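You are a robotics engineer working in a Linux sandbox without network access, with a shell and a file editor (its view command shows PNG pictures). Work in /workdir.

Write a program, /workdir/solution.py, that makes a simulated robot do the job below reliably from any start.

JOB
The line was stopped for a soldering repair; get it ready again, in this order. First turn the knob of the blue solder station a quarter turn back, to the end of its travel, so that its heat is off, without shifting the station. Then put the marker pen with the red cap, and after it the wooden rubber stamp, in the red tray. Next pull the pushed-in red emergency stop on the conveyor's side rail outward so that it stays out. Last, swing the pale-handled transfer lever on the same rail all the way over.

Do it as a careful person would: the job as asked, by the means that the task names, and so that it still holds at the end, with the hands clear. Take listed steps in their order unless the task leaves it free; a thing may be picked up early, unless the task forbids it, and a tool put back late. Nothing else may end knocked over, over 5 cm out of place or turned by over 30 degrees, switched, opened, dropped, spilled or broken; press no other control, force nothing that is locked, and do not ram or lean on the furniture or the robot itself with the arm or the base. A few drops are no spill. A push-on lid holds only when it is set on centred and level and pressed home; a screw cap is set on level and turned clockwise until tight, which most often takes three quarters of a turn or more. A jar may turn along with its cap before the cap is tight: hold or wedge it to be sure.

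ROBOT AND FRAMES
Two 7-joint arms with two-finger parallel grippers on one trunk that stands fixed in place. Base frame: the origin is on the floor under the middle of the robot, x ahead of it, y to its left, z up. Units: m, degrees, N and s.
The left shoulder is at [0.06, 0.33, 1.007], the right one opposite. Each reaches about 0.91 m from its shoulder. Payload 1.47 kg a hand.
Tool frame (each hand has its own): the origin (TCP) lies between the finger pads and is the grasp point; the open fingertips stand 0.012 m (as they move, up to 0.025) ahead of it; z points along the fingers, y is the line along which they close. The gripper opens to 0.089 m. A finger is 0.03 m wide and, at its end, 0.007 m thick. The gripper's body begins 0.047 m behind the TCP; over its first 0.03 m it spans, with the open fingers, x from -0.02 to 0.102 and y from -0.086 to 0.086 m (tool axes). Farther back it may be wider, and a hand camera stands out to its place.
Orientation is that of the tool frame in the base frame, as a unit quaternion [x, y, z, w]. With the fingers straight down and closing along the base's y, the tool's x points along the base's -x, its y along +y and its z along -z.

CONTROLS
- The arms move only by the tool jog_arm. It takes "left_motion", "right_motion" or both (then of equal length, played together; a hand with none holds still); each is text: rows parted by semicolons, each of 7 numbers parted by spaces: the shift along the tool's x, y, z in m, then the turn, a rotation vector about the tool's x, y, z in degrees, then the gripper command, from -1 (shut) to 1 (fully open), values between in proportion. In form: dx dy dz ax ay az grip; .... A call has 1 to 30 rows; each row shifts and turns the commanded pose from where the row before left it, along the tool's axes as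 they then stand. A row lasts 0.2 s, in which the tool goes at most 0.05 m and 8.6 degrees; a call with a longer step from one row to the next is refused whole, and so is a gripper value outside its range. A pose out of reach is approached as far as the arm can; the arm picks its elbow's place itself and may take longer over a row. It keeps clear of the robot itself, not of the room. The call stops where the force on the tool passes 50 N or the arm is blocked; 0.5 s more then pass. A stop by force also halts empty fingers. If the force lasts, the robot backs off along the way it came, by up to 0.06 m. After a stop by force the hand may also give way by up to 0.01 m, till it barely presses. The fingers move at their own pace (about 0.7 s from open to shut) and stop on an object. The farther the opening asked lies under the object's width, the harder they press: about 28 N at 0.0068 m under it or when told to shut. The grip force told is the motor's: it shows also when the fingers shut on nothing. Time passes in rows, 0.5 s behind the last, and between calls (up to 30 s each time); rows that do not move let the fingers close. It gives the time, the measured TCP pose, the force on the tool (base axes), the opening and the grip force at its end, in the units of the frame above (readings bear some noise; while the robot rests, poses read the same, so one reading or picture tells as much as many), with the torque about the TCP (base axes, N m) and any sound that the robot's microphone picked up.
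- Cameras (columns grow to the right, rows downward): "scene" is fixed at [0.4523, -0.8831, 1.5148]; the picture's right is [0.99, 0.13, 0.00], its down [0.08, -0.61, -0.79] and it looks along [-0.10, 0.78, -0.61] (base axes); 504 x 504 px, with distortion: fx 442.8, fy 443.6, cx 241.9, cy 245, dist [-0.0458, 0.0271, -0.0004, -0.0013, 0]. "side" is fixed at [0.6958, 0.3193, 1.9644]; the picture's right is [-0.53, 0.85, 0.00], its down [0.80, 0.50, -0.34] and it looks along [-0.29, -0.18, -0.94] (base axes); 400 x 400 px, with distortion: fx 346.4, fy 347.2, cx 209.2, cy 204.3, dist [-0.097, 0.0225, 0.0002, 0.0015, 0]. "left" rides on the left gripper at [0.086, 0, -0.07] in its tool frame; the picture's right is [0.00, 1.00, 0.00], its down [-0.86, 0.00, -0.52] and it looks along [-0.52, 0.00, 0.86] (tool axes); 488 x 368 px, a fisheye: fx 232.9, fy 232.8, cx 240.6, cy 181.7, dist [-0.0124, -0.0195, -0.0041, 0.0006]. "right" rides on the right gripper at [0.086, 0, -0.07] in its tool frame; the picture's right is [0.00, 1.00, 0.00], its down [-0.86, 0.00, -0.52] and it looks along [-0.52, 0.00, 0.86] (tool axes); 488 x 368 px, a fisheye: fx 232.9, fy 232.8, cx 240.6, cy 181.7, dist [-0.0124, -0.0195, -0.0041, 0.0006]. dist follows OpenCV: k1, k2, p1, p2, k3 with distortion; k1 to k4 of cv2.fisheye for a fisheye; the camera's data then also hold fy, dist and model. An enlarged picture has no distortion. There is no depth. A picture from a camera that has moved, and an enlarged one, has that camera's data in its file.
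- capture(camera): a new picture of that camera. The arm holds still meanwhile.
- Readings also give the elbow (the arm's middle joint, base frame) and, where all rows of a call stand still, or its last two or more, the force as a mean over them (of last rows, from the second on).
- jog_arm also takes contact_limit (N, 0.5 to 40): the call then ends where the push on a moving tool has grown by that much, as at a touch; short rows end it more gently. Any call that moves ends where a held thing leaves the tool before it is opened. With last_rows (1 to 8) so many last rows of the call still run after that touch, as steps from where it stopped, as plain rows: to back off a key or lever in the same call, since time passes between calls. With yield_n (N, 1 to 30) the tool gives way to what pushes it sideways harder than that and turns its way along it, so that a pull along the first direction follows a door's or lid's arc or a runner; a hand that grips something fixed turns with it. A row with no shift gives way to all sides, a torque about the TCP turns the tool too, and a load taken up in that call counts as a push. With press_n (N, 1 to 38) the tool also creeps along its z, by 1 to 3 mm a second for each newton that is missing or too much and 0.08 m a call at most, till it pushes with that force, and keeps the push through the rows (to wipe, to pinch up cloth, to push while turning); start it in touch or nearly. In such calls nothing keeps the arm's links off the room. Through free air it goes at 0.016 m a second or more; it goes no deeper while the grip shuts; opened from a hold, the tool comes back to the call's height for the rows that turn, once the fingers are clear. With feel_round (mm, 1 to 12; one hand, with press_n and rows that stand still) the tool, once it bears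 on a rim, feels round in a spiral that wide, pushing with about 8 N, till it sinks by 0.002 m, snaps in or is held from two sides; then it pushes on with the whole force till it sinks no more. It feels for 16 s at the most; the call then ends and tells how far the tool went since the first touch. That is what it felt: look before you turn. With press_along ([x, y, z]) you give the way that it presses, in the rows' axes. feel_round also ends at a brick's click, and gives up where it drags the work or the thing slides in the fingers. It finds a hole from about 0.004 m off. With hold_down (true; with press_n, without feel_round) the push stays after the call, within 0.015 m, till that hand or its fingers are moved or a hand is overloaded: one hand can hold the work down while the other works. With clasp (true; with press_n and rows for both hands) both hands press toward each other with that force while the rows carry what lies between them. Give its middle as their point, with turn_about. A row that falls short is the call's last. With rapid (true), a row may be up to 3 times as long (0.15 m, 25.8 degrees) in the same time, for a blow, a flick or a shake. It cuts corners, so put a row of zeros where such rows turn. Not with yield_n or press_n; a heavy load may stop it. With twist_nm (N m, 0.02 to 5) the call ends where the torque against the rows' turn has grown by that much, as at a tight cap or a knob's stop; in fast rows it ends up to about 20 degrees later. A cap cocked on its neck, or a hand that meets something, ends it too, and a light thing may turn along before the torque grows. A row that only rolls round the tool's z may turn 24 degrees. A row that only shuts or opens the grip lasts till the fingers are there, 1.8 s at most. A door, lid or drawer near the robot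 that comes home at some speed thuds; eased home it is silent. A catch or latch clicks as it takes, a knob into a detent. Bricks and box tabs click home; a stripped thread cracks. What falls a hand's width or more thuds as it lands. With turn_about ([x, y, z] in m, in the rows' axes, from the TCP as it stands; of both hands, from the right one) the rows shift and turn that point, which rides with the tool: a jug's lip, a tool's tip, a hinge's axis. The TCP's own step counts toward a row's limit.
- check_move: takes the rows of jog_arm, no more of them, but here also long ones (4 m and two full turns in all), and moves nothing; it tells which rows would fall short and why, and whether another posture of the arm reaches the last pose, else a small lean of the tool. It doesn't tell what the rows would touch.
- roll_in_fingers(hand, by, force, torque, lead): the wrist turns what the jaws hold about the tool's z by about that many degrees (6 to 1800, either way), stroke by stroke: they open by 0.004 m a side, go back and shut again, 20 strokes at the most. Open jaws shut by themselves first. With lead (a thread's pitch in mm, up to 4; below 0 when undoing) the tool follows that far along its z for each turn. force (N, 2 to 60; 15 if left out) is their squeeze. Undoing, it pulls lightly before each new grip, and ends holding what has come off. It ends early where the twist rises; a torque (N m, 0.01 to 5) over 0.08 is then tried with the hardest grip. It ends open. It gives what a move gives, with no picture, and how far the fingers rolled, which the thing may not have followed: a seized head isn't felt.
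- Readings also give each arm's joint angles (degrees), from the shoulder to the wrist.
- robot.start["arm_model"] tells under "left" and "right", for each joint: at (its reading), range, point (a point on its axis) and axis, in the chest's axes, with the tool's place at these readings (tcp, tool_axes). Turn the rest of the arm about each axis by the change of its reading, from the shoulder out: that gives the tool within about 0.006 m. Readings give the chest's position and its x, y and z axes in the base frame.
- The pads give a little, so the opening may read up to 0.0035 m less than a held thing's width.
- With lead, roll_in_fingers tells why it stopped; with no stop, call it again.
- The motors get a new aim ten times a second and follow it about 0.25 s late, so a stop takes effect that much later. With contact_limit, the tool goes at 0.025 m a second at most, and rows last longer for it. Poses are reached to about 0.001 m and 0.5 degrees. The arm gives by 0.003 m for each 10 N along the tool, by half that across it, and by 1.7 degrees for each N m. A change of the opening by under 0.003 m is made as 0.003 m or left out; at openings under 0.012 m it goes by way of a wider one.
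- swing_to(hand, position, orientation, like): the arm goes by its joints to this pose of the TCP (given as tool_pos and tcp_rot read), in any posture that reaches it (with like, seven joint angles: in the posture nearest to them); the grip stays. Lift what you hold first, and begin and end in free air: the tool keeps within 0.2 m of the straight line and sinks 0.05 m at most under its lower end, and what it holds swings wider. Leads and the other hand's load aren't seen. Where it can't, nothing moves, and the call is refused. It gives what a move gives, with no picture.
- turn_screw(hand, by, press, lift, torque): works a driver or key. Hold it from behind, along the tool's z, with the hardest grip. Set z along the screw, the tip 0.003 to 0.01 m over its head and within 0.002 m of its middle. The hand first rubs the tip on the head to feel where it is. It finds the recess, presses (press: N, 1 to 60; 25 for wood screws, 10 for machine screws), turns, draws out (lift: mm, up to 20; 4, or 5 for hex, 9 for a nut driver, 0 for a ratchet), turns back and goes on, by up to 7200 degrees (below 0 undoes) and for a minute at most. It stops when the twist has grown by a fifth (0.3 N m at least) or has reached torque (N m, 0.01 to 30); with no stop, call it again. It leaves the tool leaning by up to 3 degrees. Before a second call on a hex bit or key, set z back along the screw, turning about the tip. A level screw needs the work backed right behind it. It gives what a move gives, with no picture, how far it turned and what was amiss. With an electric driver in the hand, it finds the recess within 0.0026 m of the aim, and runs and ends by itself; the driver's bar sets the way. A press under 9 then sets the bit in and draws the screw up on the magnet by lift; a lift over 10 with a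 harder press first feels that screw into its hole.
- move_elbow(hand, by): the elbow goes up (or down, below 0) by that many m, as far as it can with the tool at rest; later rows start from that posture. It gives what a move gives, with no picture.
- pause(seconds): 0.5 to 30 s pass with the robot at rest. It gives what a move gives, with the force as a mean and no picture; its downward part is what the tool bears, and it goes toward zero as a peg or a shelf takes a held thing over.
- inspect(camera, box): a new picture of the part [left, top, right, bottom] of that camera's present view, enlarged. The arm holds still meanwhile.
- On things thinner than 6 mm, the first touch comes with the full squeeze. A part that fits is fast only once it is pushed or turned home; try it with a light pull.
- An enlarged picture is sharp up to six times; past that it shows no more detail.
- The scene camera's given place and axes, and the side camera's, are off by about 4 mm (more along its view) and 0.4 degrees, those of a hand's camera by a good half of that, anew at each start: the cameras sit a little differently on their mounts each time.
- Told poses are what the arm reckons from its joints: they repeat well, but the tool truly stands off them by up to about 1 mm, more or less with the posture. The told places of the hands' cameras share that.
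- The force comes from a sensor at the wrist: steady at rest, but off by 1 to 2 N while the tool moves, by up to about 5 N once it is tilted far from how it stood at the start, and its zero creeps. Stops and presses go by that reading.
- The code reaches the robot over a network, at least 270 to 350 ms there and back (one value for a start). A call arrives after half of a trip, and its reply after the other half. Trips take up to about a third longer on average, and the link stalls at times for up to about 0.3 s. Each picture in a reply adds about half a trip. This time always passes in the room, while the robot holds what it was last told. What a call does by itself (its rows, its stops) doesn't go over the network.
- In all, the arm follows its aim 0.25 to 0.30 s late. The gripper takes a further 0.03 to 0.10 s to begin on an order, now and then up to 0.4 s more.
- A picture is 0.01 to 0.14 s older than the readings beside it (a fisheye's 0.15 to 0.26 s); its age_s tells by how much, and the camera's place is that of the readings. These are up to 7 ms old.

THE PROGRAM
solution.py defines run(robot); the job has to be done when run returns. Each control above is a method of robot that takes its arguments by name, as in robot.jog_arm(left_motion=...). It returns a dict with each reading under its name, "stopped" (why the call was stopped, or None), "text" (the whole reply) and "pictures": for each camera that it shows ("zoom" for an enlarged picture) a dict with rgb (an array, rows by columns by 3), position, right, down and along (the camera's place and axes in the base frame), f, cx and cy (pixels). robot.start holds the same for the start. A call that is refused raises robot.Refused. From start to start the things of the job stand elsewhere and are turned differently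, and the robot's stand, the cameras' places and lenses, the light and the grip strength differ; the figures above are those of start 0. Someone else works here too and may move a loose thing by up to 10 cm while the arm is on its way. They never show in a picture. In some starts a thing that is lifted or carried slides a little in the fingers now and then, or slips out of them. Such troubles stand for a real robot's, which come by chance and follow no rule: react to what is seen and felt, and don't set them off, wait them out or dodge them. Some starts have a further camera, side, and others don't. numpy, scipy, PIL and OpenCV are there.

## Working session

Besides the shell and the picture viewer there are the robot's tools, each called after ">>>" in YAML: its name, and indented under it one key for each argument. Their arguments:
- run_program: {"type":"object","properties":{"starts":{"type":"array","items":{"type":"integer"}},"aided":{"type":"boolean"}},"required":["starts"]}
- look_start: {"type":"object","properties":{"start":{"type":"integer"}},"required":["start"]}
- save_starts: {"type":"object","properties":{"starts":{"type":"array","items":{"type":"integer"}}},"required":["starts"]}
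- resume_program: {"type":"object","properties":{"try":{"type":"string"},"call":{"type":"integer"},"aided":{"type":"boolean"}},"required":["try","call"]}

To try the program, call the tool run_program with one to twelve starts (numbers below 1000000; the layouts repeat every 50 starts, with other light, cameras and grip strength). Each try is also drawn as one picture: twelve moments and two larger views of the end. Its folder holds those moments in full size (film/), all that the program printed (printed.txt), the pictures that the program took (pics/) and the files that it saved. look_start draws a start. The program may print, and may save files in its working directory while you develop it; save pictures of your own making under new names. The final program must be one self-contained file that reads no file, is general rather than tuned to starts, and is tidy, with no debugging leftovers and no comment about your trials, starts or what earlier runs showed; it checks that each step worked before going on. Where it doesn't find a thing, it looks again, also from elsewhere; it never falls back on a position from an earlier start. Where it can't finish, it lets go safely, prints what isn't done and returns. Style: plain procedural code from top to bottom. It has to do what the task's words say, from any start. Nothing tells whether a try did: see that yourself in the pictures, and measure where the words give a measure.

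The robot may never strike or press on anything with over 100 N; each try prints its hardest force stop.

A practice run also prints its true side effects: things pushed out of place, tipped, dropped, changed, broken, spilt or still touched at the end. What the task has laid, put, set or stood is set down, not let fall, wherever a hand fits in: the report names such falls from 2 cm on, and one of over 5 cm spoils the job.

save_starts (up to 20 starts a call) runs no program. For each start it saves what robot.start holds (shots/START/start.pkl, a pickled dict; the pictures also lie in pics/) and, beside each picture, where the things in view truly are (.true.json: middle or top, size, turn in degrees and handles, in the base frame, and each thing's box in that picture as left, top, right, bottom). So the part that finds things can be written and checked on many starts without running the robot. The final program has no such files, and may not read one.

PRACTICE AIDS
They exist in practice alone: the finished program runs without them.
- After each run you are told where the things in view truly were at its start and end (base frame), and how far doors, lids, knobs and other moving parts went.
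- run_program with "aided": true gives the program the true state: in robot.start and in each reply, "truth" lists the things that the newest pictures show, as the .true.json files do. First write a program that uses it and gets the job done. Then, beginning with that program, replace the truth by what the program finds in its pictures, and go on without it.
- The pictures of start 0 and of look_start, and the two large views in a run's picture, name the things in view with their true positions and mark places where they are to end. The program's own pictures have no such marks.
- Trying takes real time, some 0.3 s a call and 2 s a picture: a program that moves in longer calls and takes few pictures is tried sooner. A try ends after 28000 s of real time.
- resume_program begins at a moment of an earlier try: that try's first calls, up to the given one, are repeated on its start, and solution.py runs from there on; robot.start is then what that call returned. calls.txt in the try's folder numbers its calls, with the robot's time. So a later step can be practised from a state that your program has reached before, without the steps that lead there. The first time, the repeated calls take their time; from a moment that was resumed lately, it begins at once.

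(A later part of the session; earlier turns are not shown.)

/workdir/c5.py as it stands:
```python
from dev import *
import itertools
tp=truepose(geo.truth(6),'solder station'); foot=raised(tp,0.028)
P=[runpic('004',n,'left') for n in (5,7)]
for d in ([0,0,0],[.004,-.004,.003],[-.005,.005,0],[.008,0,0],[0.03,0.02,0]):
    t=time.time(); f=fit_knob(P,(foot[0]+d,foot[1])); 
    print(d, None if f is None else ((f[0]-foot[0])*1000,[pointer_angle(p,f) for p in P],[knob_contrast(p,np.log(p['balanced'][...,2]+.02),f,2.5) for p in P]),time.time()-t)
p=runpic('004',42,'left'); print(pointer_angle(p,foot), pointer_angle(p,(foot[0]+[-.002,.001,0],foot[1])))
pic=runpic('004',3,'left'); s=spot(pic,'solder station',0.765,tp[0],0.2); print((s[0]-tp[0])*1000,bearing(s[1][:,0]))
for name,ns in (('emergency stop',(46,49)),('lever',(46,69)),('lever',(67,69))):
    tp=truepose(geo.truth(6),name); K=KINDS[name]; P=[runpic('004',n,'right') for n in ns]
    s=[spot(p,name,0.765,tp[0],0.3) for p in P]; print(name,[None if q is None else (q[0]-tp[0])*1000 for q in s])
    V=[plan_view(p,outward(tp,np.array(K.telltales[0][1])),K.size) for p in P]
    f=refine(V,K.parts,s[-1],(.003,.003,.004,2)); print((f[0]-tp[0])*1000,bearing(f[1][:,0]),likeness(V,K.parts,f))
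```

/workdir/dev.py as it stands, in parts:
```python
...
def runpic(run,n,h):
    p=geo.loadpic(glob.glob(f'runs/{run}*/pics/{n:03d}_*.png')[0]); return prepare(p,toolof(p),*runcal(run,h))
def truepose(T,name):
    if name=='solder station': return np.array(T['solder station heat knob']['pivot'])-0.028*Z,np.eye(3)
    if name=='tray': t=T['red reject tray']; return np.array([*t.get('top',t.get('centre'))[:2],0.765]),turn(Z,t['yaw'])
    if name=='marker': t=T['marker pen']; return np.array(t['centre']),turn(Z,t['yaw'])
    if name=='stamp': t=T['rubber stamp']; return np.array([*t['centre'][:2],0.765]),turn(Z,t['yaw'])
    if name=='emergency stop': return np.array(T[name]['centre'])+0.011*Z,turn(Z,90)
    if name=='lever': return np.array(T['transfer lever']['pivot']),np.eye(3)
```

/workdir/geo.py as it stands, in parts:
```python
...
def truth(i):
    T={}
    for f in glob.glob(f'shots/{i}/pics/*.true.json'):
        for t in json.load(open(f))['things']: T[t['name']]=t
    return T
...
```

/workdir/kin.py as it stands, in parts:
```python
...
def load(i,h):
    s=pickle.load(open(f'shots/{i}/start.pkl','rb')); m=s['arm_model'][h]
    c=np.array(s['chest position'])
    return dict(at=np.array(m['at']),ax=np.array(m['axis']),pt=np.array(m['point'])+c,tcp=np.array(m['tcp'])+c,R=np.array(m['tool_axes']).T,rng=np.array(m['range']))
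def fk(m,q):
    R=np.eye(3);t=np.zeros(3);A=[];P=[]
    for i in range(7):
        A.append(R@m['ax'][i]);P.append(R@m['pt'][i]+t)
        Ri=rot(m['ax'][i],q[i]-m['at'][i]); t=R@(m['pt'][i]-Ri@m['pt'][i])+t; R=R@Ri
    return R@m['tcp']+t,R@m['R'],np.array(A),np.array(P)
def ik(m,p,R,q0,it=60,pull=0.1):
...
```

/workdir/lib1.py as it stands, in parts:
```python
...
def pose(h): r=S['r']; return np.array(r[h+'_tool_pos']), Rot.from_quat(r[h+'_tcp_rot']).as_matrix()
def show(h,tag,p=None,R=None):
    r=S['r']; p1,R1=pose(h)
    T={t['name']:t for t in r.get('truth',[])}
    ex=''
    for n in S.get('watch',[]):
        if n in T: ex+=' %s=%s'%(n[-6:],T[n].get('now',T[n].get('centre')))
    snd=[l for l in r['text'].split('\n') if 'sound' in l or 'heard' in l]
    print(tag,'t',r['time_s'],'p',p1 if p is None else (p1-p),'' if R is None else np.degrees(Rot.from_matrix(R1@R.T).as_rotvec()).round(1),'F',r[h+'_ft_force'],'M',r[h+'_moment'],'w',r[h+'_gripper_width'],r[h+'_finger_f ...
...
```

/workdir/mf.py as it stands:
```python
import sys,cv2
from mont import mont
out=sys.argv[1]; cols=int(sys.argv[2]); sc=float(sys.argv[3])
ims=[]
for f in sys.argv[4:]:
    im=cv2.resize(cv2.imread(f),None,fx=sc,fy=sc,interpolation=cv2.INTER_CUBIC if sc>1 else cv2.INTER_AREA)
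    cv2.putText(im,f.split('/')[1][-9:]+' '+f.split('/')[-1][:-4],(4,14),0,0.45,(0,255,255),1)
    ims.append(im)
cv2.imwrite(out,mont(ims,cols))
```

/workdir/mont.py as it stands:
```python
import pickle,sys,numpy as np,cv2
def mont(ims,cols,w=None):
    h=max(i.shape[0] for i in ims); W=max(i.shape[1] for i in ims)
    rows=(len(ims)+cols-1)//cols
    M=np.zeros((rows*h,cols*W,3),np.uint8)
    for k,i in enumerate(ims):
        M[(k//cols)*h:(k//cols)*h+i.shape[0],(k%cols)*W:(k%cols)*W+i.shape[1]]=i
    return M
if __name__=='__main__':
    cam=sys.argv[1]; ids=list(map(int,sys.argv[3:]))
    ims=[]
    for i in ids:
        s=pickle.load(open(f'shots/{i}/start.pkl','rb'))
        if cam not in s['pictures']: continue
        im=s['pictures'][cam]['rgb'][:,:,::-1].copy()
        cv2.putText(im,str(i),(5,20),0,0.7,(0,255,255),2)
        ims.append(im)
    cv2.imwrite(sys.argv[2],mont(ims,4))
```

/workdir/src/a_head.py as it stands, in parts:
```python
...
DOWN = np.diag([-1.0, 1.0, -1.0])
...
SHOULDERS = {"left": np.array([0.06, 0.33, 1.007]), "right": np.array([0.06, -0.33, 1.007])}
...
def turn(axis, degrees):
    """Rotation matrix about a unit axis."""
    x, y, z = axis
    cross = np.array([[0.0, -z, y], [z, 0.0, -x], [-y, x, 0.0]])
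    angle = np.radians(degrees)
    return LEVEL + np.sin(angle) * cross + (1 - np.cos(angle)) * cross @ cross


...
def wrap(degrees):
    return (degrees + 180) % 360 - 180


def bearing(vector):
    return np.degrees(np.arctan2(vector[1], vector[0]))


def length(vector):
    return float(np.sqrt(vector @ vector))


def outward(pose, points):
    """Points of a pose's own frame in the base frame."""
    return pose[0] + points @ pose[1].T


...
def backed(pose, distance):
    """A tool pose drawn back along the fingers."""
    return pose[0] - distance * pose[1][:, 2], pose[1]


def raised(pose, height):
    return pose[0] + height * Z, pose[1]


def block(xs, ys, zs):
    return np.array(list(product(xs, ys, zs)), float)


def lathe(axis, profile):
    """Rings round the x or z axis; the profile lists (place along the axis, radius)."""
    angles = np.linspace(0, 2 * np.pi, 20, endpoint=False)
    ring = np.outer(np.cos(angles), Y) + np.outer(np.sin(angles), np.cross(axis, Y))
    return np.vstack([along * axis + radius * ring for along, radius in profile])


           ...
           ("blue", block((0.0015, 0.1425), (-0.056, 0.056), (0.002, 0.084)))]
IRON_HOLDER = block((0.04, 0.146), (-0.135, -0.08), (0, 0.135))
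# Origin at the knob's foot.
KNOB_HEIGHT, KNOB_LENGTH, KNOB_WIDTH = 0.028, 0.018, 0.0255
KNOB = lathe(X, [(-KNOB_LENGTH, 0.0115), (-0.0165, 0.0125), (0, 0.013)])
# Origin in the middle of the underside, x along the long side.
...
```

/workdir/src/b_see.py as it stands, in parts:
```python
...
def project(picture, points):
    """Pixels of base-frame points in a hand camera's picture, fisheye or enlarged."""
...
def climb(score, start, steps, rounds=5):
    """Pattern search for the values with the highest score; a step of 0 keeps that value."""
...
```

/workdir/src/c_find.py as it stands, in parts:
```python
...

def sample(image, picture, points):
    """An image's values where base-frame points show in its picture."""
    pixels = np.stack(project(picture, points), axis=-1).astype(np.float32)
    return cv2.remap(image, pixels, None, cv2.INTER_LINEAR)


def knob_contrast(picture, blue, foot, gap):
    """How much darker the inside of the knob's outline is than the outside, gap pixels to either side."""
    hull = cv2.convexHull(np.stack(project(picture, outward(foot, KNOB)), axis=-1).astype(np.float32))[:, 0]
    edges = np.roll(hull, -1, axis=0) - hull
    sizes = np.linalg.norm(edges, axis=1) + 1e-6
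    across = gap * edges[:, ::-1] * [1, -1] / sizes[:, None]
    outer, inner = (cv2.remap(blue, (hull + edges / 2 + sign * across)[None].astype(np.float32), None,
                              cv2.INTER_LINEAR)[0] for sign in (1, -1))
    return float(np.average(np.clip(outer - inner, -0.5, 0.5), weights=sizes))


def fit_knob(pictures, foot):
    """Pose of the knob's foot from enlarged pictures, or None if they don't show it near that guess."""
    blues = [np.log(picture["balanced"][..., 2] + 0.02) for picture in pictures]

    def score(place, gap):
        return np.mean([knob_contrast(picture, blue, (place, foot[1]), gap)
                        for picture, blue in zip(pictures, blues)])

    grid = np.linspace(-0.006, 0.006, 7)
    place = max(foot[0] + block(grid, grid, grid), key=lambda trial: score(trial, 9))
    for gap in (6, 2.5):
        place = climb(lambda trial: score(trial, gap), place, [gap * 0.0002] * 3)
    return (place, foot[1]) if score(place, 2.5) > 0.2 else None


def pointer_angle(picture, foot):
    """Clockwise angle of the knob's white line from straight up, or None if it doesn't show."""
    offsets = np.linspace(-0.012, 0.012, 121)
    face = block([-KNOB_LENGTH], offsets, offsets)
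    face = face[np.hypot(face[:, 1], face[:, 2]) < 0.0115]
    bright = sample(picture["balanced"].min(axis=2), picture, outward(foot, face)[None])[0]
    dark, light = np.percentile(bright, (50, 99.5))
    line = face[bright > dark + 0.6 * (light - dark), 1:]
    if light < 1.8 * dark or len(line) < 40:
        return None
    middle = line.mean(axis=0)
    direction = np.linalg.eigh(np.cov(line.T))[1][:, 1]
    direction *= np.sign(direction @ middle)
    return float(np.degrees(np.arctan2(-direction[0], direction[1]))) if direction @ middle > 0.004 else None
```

View /workdir/v/a.png

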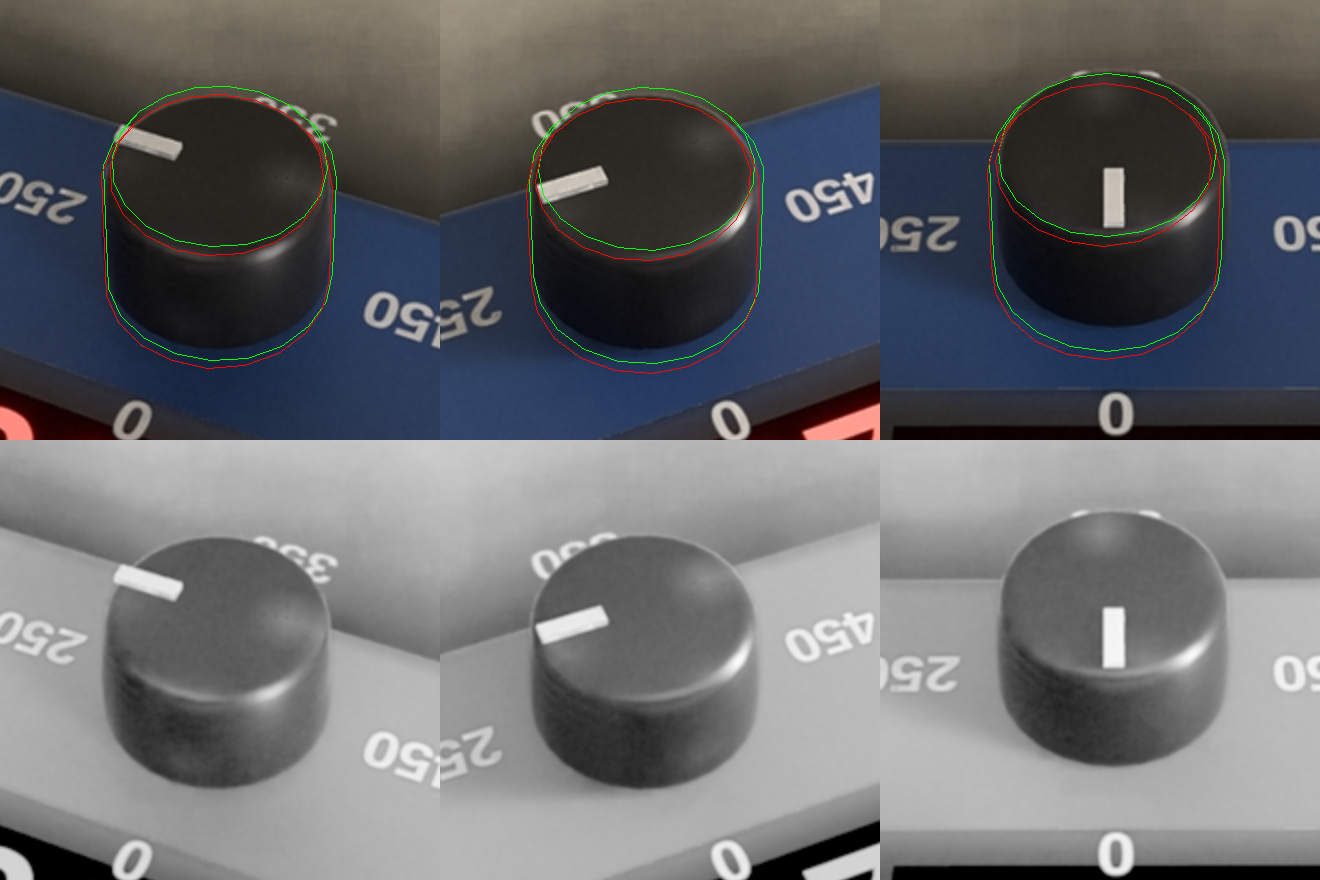

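```bash
cd /workdir && cat > c7.py <<'E'
from dev import *
import dev
foot=raised(truepose(geo.truth(6),'solder station'),0.028)
P=[runpic('004',n,'left') for n in (5,7)]
B=[np.log(p['balanced'][...,2]+.02) for p in P]
def sc(v,gap):
    dev.KNOB=lathe(X,[(v[0],v[1]-0.0008),(v[0]+0.0008,v[1]),(v[2],v[3])])
    return np.mean([knob_contrast(p,b,(foot[0]+[0,v[4],v[5]],foot[1]),gap) for p,b in zip(P,B)])
v=np.array([-0.017,0.0125,-0.002,0.0125,0,0])
for gap in (6,3,2):
    v=climb(lambda v:sc(v,gap),v,[0.0005]*4+[0.0003,0]); print(gap,v*1000,sc(v,gap))
E
python c7.py; python mf.py v/a.png 5 0.6 runs/003*/pics/*zoom.png
```

```text
6 [-17.4375  12.3438   0.4375  12.5     -0.3375   0.    ] 0.4666160047054291
3 [-16.1875  11.9688  -1.125   12.5312  -0.0375   0.    ] 0.467949315905571
2 [-16.5625  11.9688  -1.5     12.6562  -0.225    0.    ] 0.458569198846817
```

View /workdir/v/a.png

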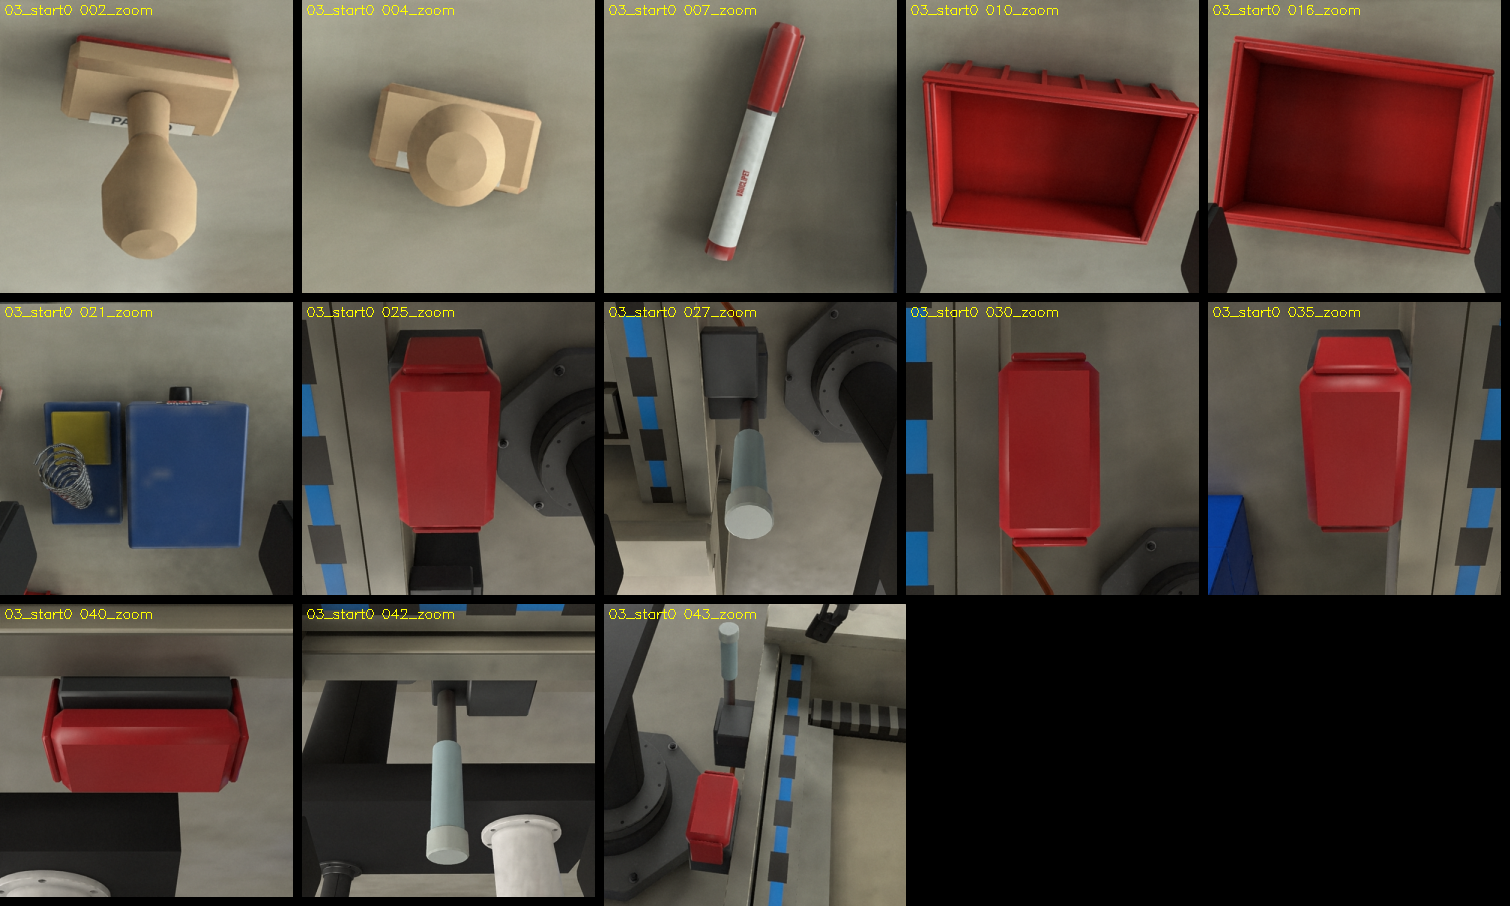

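```bash
cd /workdir && python - <<'E'
s=open('/workdir/src/a_head.py').read()
s=s.replace("KNOB = lathe(X, [(-KNOB_LENGTH, 0.0115), (-0.0165, 0.0125), (0, 0.013)])","KNOB = lathe(X, [(-0.0166, 0.0112), (-0.0158, 0.012), (-0.0015, 0.0126)])")
s=s.replace("IRON_HOLDER = block((0.04, 0.146), (-0.135, -0.08), (0, 0.135))","IRON_HOLDER = block((0.035, 0.125), (-0.153, -0.09), (0, 0.135))")
open('/workdir/src/a_head.py','w').write(s)
s=open('/workdir/src/c_find.py').read()
a=s.index('def sample'); b=s.index('def knob_contrast')
s=s[:a]+s[b:]
a=s.index('def pointer_angle')
s=s[:a]+'''def pointer_angle(picture, foot):
    """Clockwise angle of the knob's white line from straight up, or None if it doesn't show."""
    offsets = np.linspace(-0.012, 0.012, 121)
    face = block([-KNOB_LENGTH], offsets, offsets).reshape(121, 121, 3)
    pixels = np.stack(project(picture, outward(foot, face)), axis=-1).astype(np.float32)
    bright = cv2.remap(picture["balanced"].min(axis=2), pixels, None, cv2.INTER_LINEAR)
    inside = np.hypot(face[..., 1], face[..., 2]) < 0.012
    dark, light = np.percentile(bright[inside], (50, 99.3))
    count, labels = cv2.connectedComponents((inside & (bright > (dark + light) / 2)).astype(np.uint8))
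    for line in sorted((face[labels == number, 1:] for number in range(1, count)), key=len, reverse=True):
        if len(line) < 100 or light < 1.8 * dark:
            break
        middle = line.mean(axis=0)
        spreads, directions = np.linalg.eigh(np.cov(line.T))
        along = directions[:, 1] * np.sign(directions[:, 1] @ middle)
        if along @ middle > max(0.004, 0.9 * length(middle)) and spreads[1] > 4 * spreads[0]:
            return float(np.degrees(np.arctan2(-along[0], along[1])))
    return None
'''
s=s.replace("> 0.2 else None","> 0.25 else None")
open('/workdir/src/c_find.py','w').write(s)
E
python c5.py | head -6
cat > k3.py <<'E'
# posture study for the stop and the lever over the nine stands
import kin,numpy as np,itertools
from dev import *
m=kin.load(0,'right')
def wrist(pose,sh):
    rel=sh-backed(pose,0.246)[0]; a=rel@pose[1][:,2]
    return np.hypot(a,np.sqrt(rel@rel-a*a)-0.076)
sh=SHOULDERS['right']
for x,y in itertools.product((.25,.35),(-.38,-.43,-.48)):
    print('stand',x,y)
    for head,lean in ((90,0),(90,15),(90,25),(-90,15),(-90,25)):
        R=turn(X,lean)@turn(Z,head)@DOWN; p=np.array([x,y,0.787]); az=bearing(p-sh)
        q=np.array([az,-20,0,130,0,80,wrap(head+180-az)*-1]); 
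        q,e=kin.ik(m,p+0.22*Z,R,q)
        for h in np.linspace(0.22,0,8): q,e=kin.ik(m,p+h*Z,R,q)
        print('  stop',head,lean,'%.3f'%wrist((p,R),sh),q.round(),'%.4f'%e,kin.fk(m,q)[3][3].round(2))
    pv=np.array([x-.012,y+.22,0.7])
    for lean in (15,0,-10):
        R=turn(X,lean)@turn(Z,90)@DOWN; p=pv+0.168*Z; az=bearing(p-sh)
        q,e=kin.ik(m,p+0.15*Z,R,np.array([az,-20,0,130,0,80,90+az]))
        for h in np.linspace(0.15,0,8): q,e=kin.ik(m,p+h*Z,R,q)
        s='  lever %d %.3f %s %.4f'%(lean,wrist((p,R),sh),q.round(),e)
        for a in np.linspace(0,50,11): q,e=kin.ik(m,pv+turn(X,-a)@(0.168*Z),turn(X,-a)@R,q)
        print(s,'->',q.round(),'%.4f'%e,kin.fk(m,q)[3][3].round(2),kin.fk(m,q)[3][5].round(2))
E
python k3.py
```

```text
[0, 0, 0] (array([ 0.3125, -0.1   , -0.05  ]), [90.22234547414679, 89.18127197523677], [0.45558860898017883, 0.4735008776187897]) 0.08671736717224121
[0.004, -0.004, 0.003] (array([ 0.1813, -0.1687,  0.05  ]), [90.07760251299399, 89.3225245556391], [0.456246018409729, 0.47322189807891846]) 0.0850067138671875
[-0.005, 0.005, 0] (array([ 0.1688, -0.15  ,  0.0625]), [90.12436392197532, 89.13834679799248], [0.4562312066555023, 0.47314414381980896]) 0.08231401443481445
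[0.008, 0, 0] (array([ 0.35  , -0.1125, -0.1   ]), [90.07856236541458, 88.99778020721656], [0.4556442201137543, 0.47343286871910095]) 0.07745575904846191
[0.03, 0.02, 0] None 0.050284385681152344
-0.0 -0.0
stand 0.25 -0.38
  stop 90 0 0.123 [-15. -39.  -0. 180.  -0.  35.  75.] 0.0358 [-0.08 -0.29  1.27]
  stop 90 15 0.149 [-14. -31. -16. 178.   9.  39.  55.] 0.0002 [-0.05 -0.32  1.29]
  stop 90 25 0.173 [-13. -23. -24. 173.  16.  44.  43.] 0.0001 [-0.01 -0.33  1.3 ]
  stop -90 15 0.149 [ -14.  -31.  -16.  178.    9.   39. -125.] 0.0002 [-0.05 -0.32  1.29]
  stop -90 25 0.173 [ -13.  -23.  -24.  173.   16.   44. -137.] 0.0001 [-0.01 -0.33  1.3 ]
  lever 15 0.159 [ 42. -51. -10. 176.   7.  45. 121.] 0.0000 -> [ 48.  18.  20. 124. -19.  74. 170.] 0.0000 [ 0.14 -0.21  1.27] [0.22 0.05 1.05]
  lever 0 0.201 [ 44. -40.   0. 168.   0.  52. 134.] 0.0000 -> [ 52.  31.  19. 110. -22.  91. 174.] 0.0000 [ 0.16 -0.17  1.23] [0.23 0.11 1.02]
  lever -10 0.232 [ 45. -32.   5. 162.  -5.  57. 141.] 0.0000 -> [ 58.  39.  16. 101. -22. 101. 174.] 0.0002 [ 0.17 -0.13  1.2 ] [0.23 0.14 1.  ]
stand 0.25 -0.43
  stop 90 0 0.141 [-28. -31.  -0. 180.  -0.  32.  62.] 0.0000 [-0.03 -0.28  1.29]
  stop 90 15 0.178 [-26. -22. -12. 172.  11.  40.  43.] 0.0001 [-0.   -0.31  1.3 ]
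  stop 90 25 0.208 [-27. -15. -17. 166.  19.  47.  32.] 0.0000 [ 0.03 -0.33  1.3 ]
  stop -90 15 0.178 [ -26.  -22.  -12.  172.   11.   40. -137.] 0.0001 [-0.   -0.31  1.3 ]
  stop -90 25 0.208 [ -27.  -15.  -17.  166.   19.   47. -148.] 0.0000 [ 0.03 -0.33  1.3 ]
  lever 15 0.144 [ 30. -60. -11. 179.   5.  55. 111.] 0.0000 -> [ 36.  12.  29. 134. -20.  70. 169.] 0.0000 [ 0.13 -0.25  1.28] [ 0.22 -0.    1.05]
  lever 0 0.175 [ 34. -50.   0. 173.   0.  57. 124.] 0.0000 -> [ 45.  25.  24. 121. -24.  87. 174.] 0.0004 [ 0.16 -0.2   1.25] [0.23 0.06 1.02]
  lever -10 0.200 [ 36. -42.   6. 168.  -4.  60. 132.] 0.0000 -> [ 54.  32.  16. 114. -23.  96. 174.] 0.0002 [ 0.16 -0.16  1.23] [0.23 0.09 1.  ]
stand 0.25 -0.48
  stop 90 0 0.168 [-38. -23.  -0. 174.  -0.  29.  52.] 0.0000 [ 0.01 -0.29  1.3 ]
  stop 90 15 0.214 [-37. -14.  -9. 165.  13.  40.  34.] 0.0000 [ 0.04 -0.32  1.3 ]
  stop 90 25 0.247 [-38.  -7. -12. 158.  19.  50.  25.] 0.0000 [ 0.07 -0.35  1.3 ]
  stop -90 15 0.214 [ -37.  -14.   -9.  165.   13.   40. -146.] 0.0000 [ 0.04 -0.32  1.3 ]
  stop -90 25 0.247 [ -38.   -7.  -12.  158.   19.   50. -155.] 0.0000 [ 0.07 -0.35  1.3 ]
  lever 15 0.141 [ 15. -65. -13. 180.   3.  63.  98.] 0.0000 -> [ 20.   4.  41. 143. -20.  66. 165.] 0.0000 [ 0.11 -0.28  1.3 ] [ 0.22 -0.05  1.05]
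  lever 0 0.157 [ 21. -59.   0. 176.  -0.  63. 111.] 0.0000 -> [ 32.  19.  33. 132. -27.  83. 174.] 0.0012 [ 0.16 -0.23  1.27] [0.23 0.01 1.02]
  lever -10 0.174 [ 24. -52.   8. 173.  -3.  64. 120.] 0.0000 -> [ 48.  26.  19. 125. -25.  91. 174.] 0.0008 [ 0.16 -0.19  1.25] [0.23 0.04 1.  ]
stand 0.35 -0.38
  stop 90 0 0.220 [-10. -11.  -0. 164.  -0.  27.  80.] 0.0000 [ 0.06 -0.33  1.3 ]
  stop 90 15 0.237 [ -5.  -8. -12. 160.  23.  34.  53.] 0.0000 [ 0.07 -0.34  1.3 ]
  stop 90 25 0.254 [ -6.  -4. -17. 156.  33.  43.  40.] 0.0000 [ 0.09 -0.35  1.3 ]
  stop -90 15 0.237 [  -5.   -8.  -12.  160.   23.   34. -127.] 0.0000 [ 0.07 -0.34  1.3 ]
  stop -90 25 0.254 [  -6.   -4.  -17.  156.   33.   43. -140.] 0.0000 [ 0.09 -0.35  1.3 ]
  lever 15 0.240 [ 34. -24. -10. 160.  16.  38. 103.] 0.0000 -> [ 43.  25.  16. 113. -25.  76. 162.] 0.0000 [ 0.18 -0.2   1.25] [0.31 0.05 1.05]
  lever 0 0.272 [ 31. -19.   0. 154.  -0.  45. 121.] 0.0000 -> [ 47.  37.  15.  99. -29.  93. 165.] 0.0000 [ 0.2  -0.16  1.21] [0.32 0.11 1.02]
  lever -10 0.296 [ 31. -15.   5. 149.  -9.  52. 132.] 0.0000 -> [ 51.  45.  14.  90. -31. 104. 166.] 0.0000 [ 0.2  -0.13  1.18] [0.32 0.15 1.  ]
stand 0.35 -0.43
  stop 90 0 0.232 [-19.  -9.  -0. 162.  -0.  27.  71.] 0.0000 [ 0.07 -0.33  1.3 ]
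  stop 90 15 0.259 [-16.  -4. -10. 156.  22.  37.  46.] 0.0000 [ 0.09 -0.35  1.3 ]
  stop 90 25 0.282 [-17.   0. -14. 151.  30.  46.  35.] 0.0000 [ 0.11 -0.36  1.3 ]
  stop -90 15 0.259 [ -16.   -4.  -10.  156.   22.   37. -134.] 0.0000 [ 0.09 -0.35  1.3 ]
  stop -90 25 0.282 [ -17.    0.  -14.  151.   30.   46. -145.] 0.0000 [ 0.11 -0.36  1.3 ]
  lever 15 0.228 [ 25. -28. -10. 162.  14.  42.  95.] 0.0000 -> [ 31.  20.  23. 123. -28.  72. 162.] 0.0000 [ 0.17 -0.24  1.27] [0.31 0.   1.05]
  lever 0 0.251 [ 23. -25.   0. 158.  -0.  46. 113.] 0.0000 -> [ 37.  31.  22. 111. -33.  90. 167.] 0.0000 [ 0.2  -0.2   1.23] [0.32 0.06 1.02]
  lever -10 0.270 [ 23. -21.   6. 154.  -9.  51. 124.] 0.0000 -> [ 42.  39.  21. 102. -35. 100. 168.] 0.0000 [ 0.21 -0.17  1.2 ] [0.32 0.1  1.  ]
stand 0.35 -0.48
  stop 90 0 0.252 [-27.  -5.  -0. 158.  -0.  27.  63.] 0.0000 [ 0.08 -0.34  1.3 ]
  stop 90 15 0.287 [-26.  -0.  -8. 151.  20.  40.  40.] 0.0000 [ 0.1  -0.36  1.3 ]
  stop 90 25 0.313 [-27.   5. -11. 145.  27.  50.  31.] 0.0000 [ 0.12 -0.37  1.29]
  stop -90 15 0.287 [ -26.   -0.   -8.  151.   20.   40. -140.] 0.0000 [ 0.1  -0.36  1.3 ]
  stop -90 25 0.313 [ -27.    5.  -11.  145.   27.   50. -149.] 0.0000 [ 0.12 -0.37  1.29]
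  lever 15 0.224 [ 15. -30. -11. 163.  14.  46.  86.] 0.0000 -> [ 18.  14.  32. 132. -31.  69. 161.] 0.0000 [ 0.16 -0.27  1.28] [ 0.31 -0.05  1.05]
  lever 0 0.236 [ 14. -29.   0. 161.  -0.  47. 104.] 0.0000 -> [ 25.  27.  30. 120. -37.  86. 168.] 0.0000 [ 0.2  -0.23  1.25] [0.32 0.01 1.02]
  lever -10 0.249 [ 14. -26.   6. 159.  -9.  51. 115.] 0.0000 -> [ 31.  35.  28. 113. -39.  97. 171.] 0.0000 [ 0.22 -0.2   1.22] [0.33 0.04 1.  ]
```

```bash
cd /workdir && cat > k4.py <<'E'
import kin,numpy as np,itertools
from dev import *
m=kin.load(0,'right'); sh=SHOULDERS['right']
def near(m,p,R,like):
    q,e=kin.ik(m,p,R,like)
    for k in range(60):
        _,_,A,P=kin.fk(m,q); J=np.vstack([np.cross(A,p-P).T,A.T]); n=np.linalg.svd(J)[2][-1]
        q,e=kin.ik(m,p,R,q+n*np.clip(n@(like-q),-8,8)*0.7)
    return q,e
for x,y in itertools.product((.25,.35),(-.38,-.43,-.48)):
    pv=np.array([x-.012,y+.22,0.7])
    for lean in (10,0):
        R=turn(X,lean)@turn(Z,90)@DOWN; p=pv+0.168*Z
        q,e=near(m,p+0.15*Z,R,np.array([-20,-35,50,150,0,60,100.]))
        for h in np.linspace(0.15,0,8): q,e=kin.ik(m,p+h*Z,R,q)
        s='%s %s lever %d %s %.4f %s'%(x,y,lean,q.round(),e,kin.fk(m,q)[3][3].round(2))
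        for a in np.linspace(0,50,11): q,e=kin.ik(m,pv+turn(X,-a)@(0.168*Z),turn(X,-a)@R,q)
        print(s,'->',q.round(),'%.4f'%e,kin.fk(m,q)[3][3].round(2),kin.fk(m,q)[3][5].round(2))
m=kin.load(0,'left')
R0=turn(Y,-15)@DOWN
for x,y in itertools.product((.389,.439,.489),(.478,.578)):
    k=np.array([x,y,0.793])
    def kp(a,back=0): Ra=turn(X,a); return k+Ra@(np.array([-0.025,0,0.0143])-back*R0[:,2]), Ra@R0
    q,e=near(m,*kp(0,0.17),np.array([60,50,-88,145,80,58,95.])); print(x,y,q.round(),kin.fk(m,q)[3][3].round(2))
    for a in (-24,24):
        qq=q
        for t in np.linspace(0,1,8): qq,e=kin.ik(m,*kp(a*t,0.17*(1-t)),qq)
        print('     ',a,qq.round(),'%.4f'%e,kin.fk(m,qq)[3][3].round(2))
E
python k4.py
```

```text
0.25 -0.38 lever 10 [  5. -55.  36. 171.  44.  61.  96.] 0.0000 [-0.16 -0.32  1.21] -> [-52. -45. 114. 119.  19.  79. 136.] 0.0000 [-0.04 -0.13  1.2 ] [0.19 0.09 1.03]
0.25 -0.38 lever 0 [  3. -51.  44. 166.  38.  62. 104.] 0.0000 [-0.15 -0.3   1.22] -> [-57. -51. 119. 111.  17.  89. 137.] 0.0000 [-0.03 -0.1   1.17] [0.19 0.12 1.01]
0.25 -0.43 lever 10 [  2. -61.  27. 175.  37.  65.  90.] 0.0000 [-0.17 -0.31  1.19] -> [-45. -41. 109. 130.  17.  74. 135.] 0.0000 [-0.05 -0.15  1.22] [0.18 0.04 1.03]
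0.25 -0.43 lever 0 [  2. -58.  36. 171.  33.  66.  98.] 0.0000 [-0.17 -0.31  1.2 ] -> [-51. -47. 115. 122.  15.  83. 135.] 0.0000 [-0.05 -0.12  1.19] [0.18 0.07 1.01]
0.25 -0.48 lever 10 [ -4. -65.  18. 178.  28.  68.  83.] 0.0000 [-0.18 -0.3   1.18] -> [-39. -37. 102. 140.  14.  69. 134.] 0.0000 [-0.05 -0.18  1.24] [ 0.18 -0.01  1.03]
0.25 -0.48 lever 0 [ -2. -64.  27. 175.  26.  68.  91.] 0.0000 [-0.18 -0.3   1.18] -> [-46. -43. 110. 133.  13.  77. 135.] 0.0000 [-0.05 -0.14  1.21] [0.18 0.02 1.01]
0.35 -0.38 lever 10 [-10. -28.  38. 157.  36.  47.  90.] 0.0000 [-0.03 -0.28  1.29] -> [-74. -44. 125. 110.  10.  76. 134.] 0.0000 [ 0.04 -0.1   1.2 ] [0.28 0.09 1.03]
0.35 -0.38 lever 0 [-14. -27.  46. 153.  26.  49. 101.] 0.0000 [-0.03 -0.27  1.28] -> [-78. -50. 129. 101.   6.  86. 136.] 0.0000 [ 0.05 -0.08  1.17] [0.29 0.12 1.01]
0.35 -0.43 lever 10 [-12. -31.  31. 160.  33.  49.  83.] 0.0000 [-0.04 -0.28  1.28] -> [-72. -37. 123. 120.   5.  70. 135.] 0.0000 [ 0.04 -0.13  1.23] [0.28 0.04 1.03]
0.35 -0.43 lever 0 [-14. -31.  39. 157.  25.  50.  94.] 0.0000 [-0.04 -0.27  1.28] -> [-75. -44. 127. 113.   3.  79. 136.] 0.0000 [ 0.04 -0.1   1.2 ] [0.29 0.07 1.01]
0.35 -0.48 lever 10 [-15. -32.  24. 162.  29.  51.  77.] 0.0000 [-0.04 -0.28  1.28] -> [-70. -30. 119. 130.  -1.  65. 136.] 0.0001 [ 0.05 -0.15  1.25] [ 0.29 -0.01  1.03]
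0.35 -0.48 lever 0 [-16. -33.  32. 160.  22.  50.  87.] 0.0000 [-0.05 -0.27  1.28] -> [-73. -39. 123. 123.  -1.  73. 136.] 0.0000 [ 0.04 -0.12  1.22] [0.29 0.02 1.01]
0.389 0.478 [  80.   72. -136.  152.   56.   90.   99.] [0.14 0.07 1.14]
      -24 [ 50.  40. -94. 147.  72.  75.  89.] 0.0000 [0.22 0.22 1.23]
      24 [ 99.  92. -85. 165. 100.  63. 110.] 0.0000 [0.06 0.03 0.99]
0.389 0.578 [  61.   55. -128.  142.   56.   82.   89.] [0.2  0.16 1.2 ]
      -24 [ 19.  35. -76. 132.  63.  74.  86.] 0.0000 [0.25 0.32 1.24]
      24 [ 70.  70. -86. 156. 103.  47.  82.] 0.0000 [0.2  0.09 1.1 ]
0.439 0.478 [  79.   66. -129.  146.   60.   85.  104.] [0.15 0.09 1.16]
      -24 [ 46.  42. -87. 140.  75.  76.  94.] 0.0000 [0.23 0.22 1.22]
      24 [ 90.  85. -86. 155.  97.  56. 110.] 0.0000 [0.11 0.04 1.03]
0.439 0.578 [  61.   52. -121.  137.   58.   79.   95.] [0.2  0.16 1.21]
      -24 [ 18.  40. -73. 126.  68.  76.  90.] 0.0000 [0.27 0.31 1.22]
      24 [ 66.  69. -84. 148.  99.  44.  88.] 0.0000 [0.22 0.1  1.11]
0.489 0.478 [  77.   61. -122.  139.   62.   81.  109.] [0.16 0.1  1.17]
      -24 [ 41.  44. -80. 132.  77.  76.  98.] 0.0000 [0.25 0.23 1.21]
      24 [ 82.  81. -85. 146.  93.  52. 112.] 0.0000 [0.15 0.05 1.05]
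0.489 0.578 [  58.   49. -114.  130.   60.   76.  100.] [0.21 0.18 1.21]
      -24 [ 17.  44. -69. 118.  71.  78.  95.] 0.0000 [0.28 0.31 1.2 ]
      24 [ 61.  68. -81. 139.  94.  42.  94.] 0.0000 [0.24 0.12 1.11]
```

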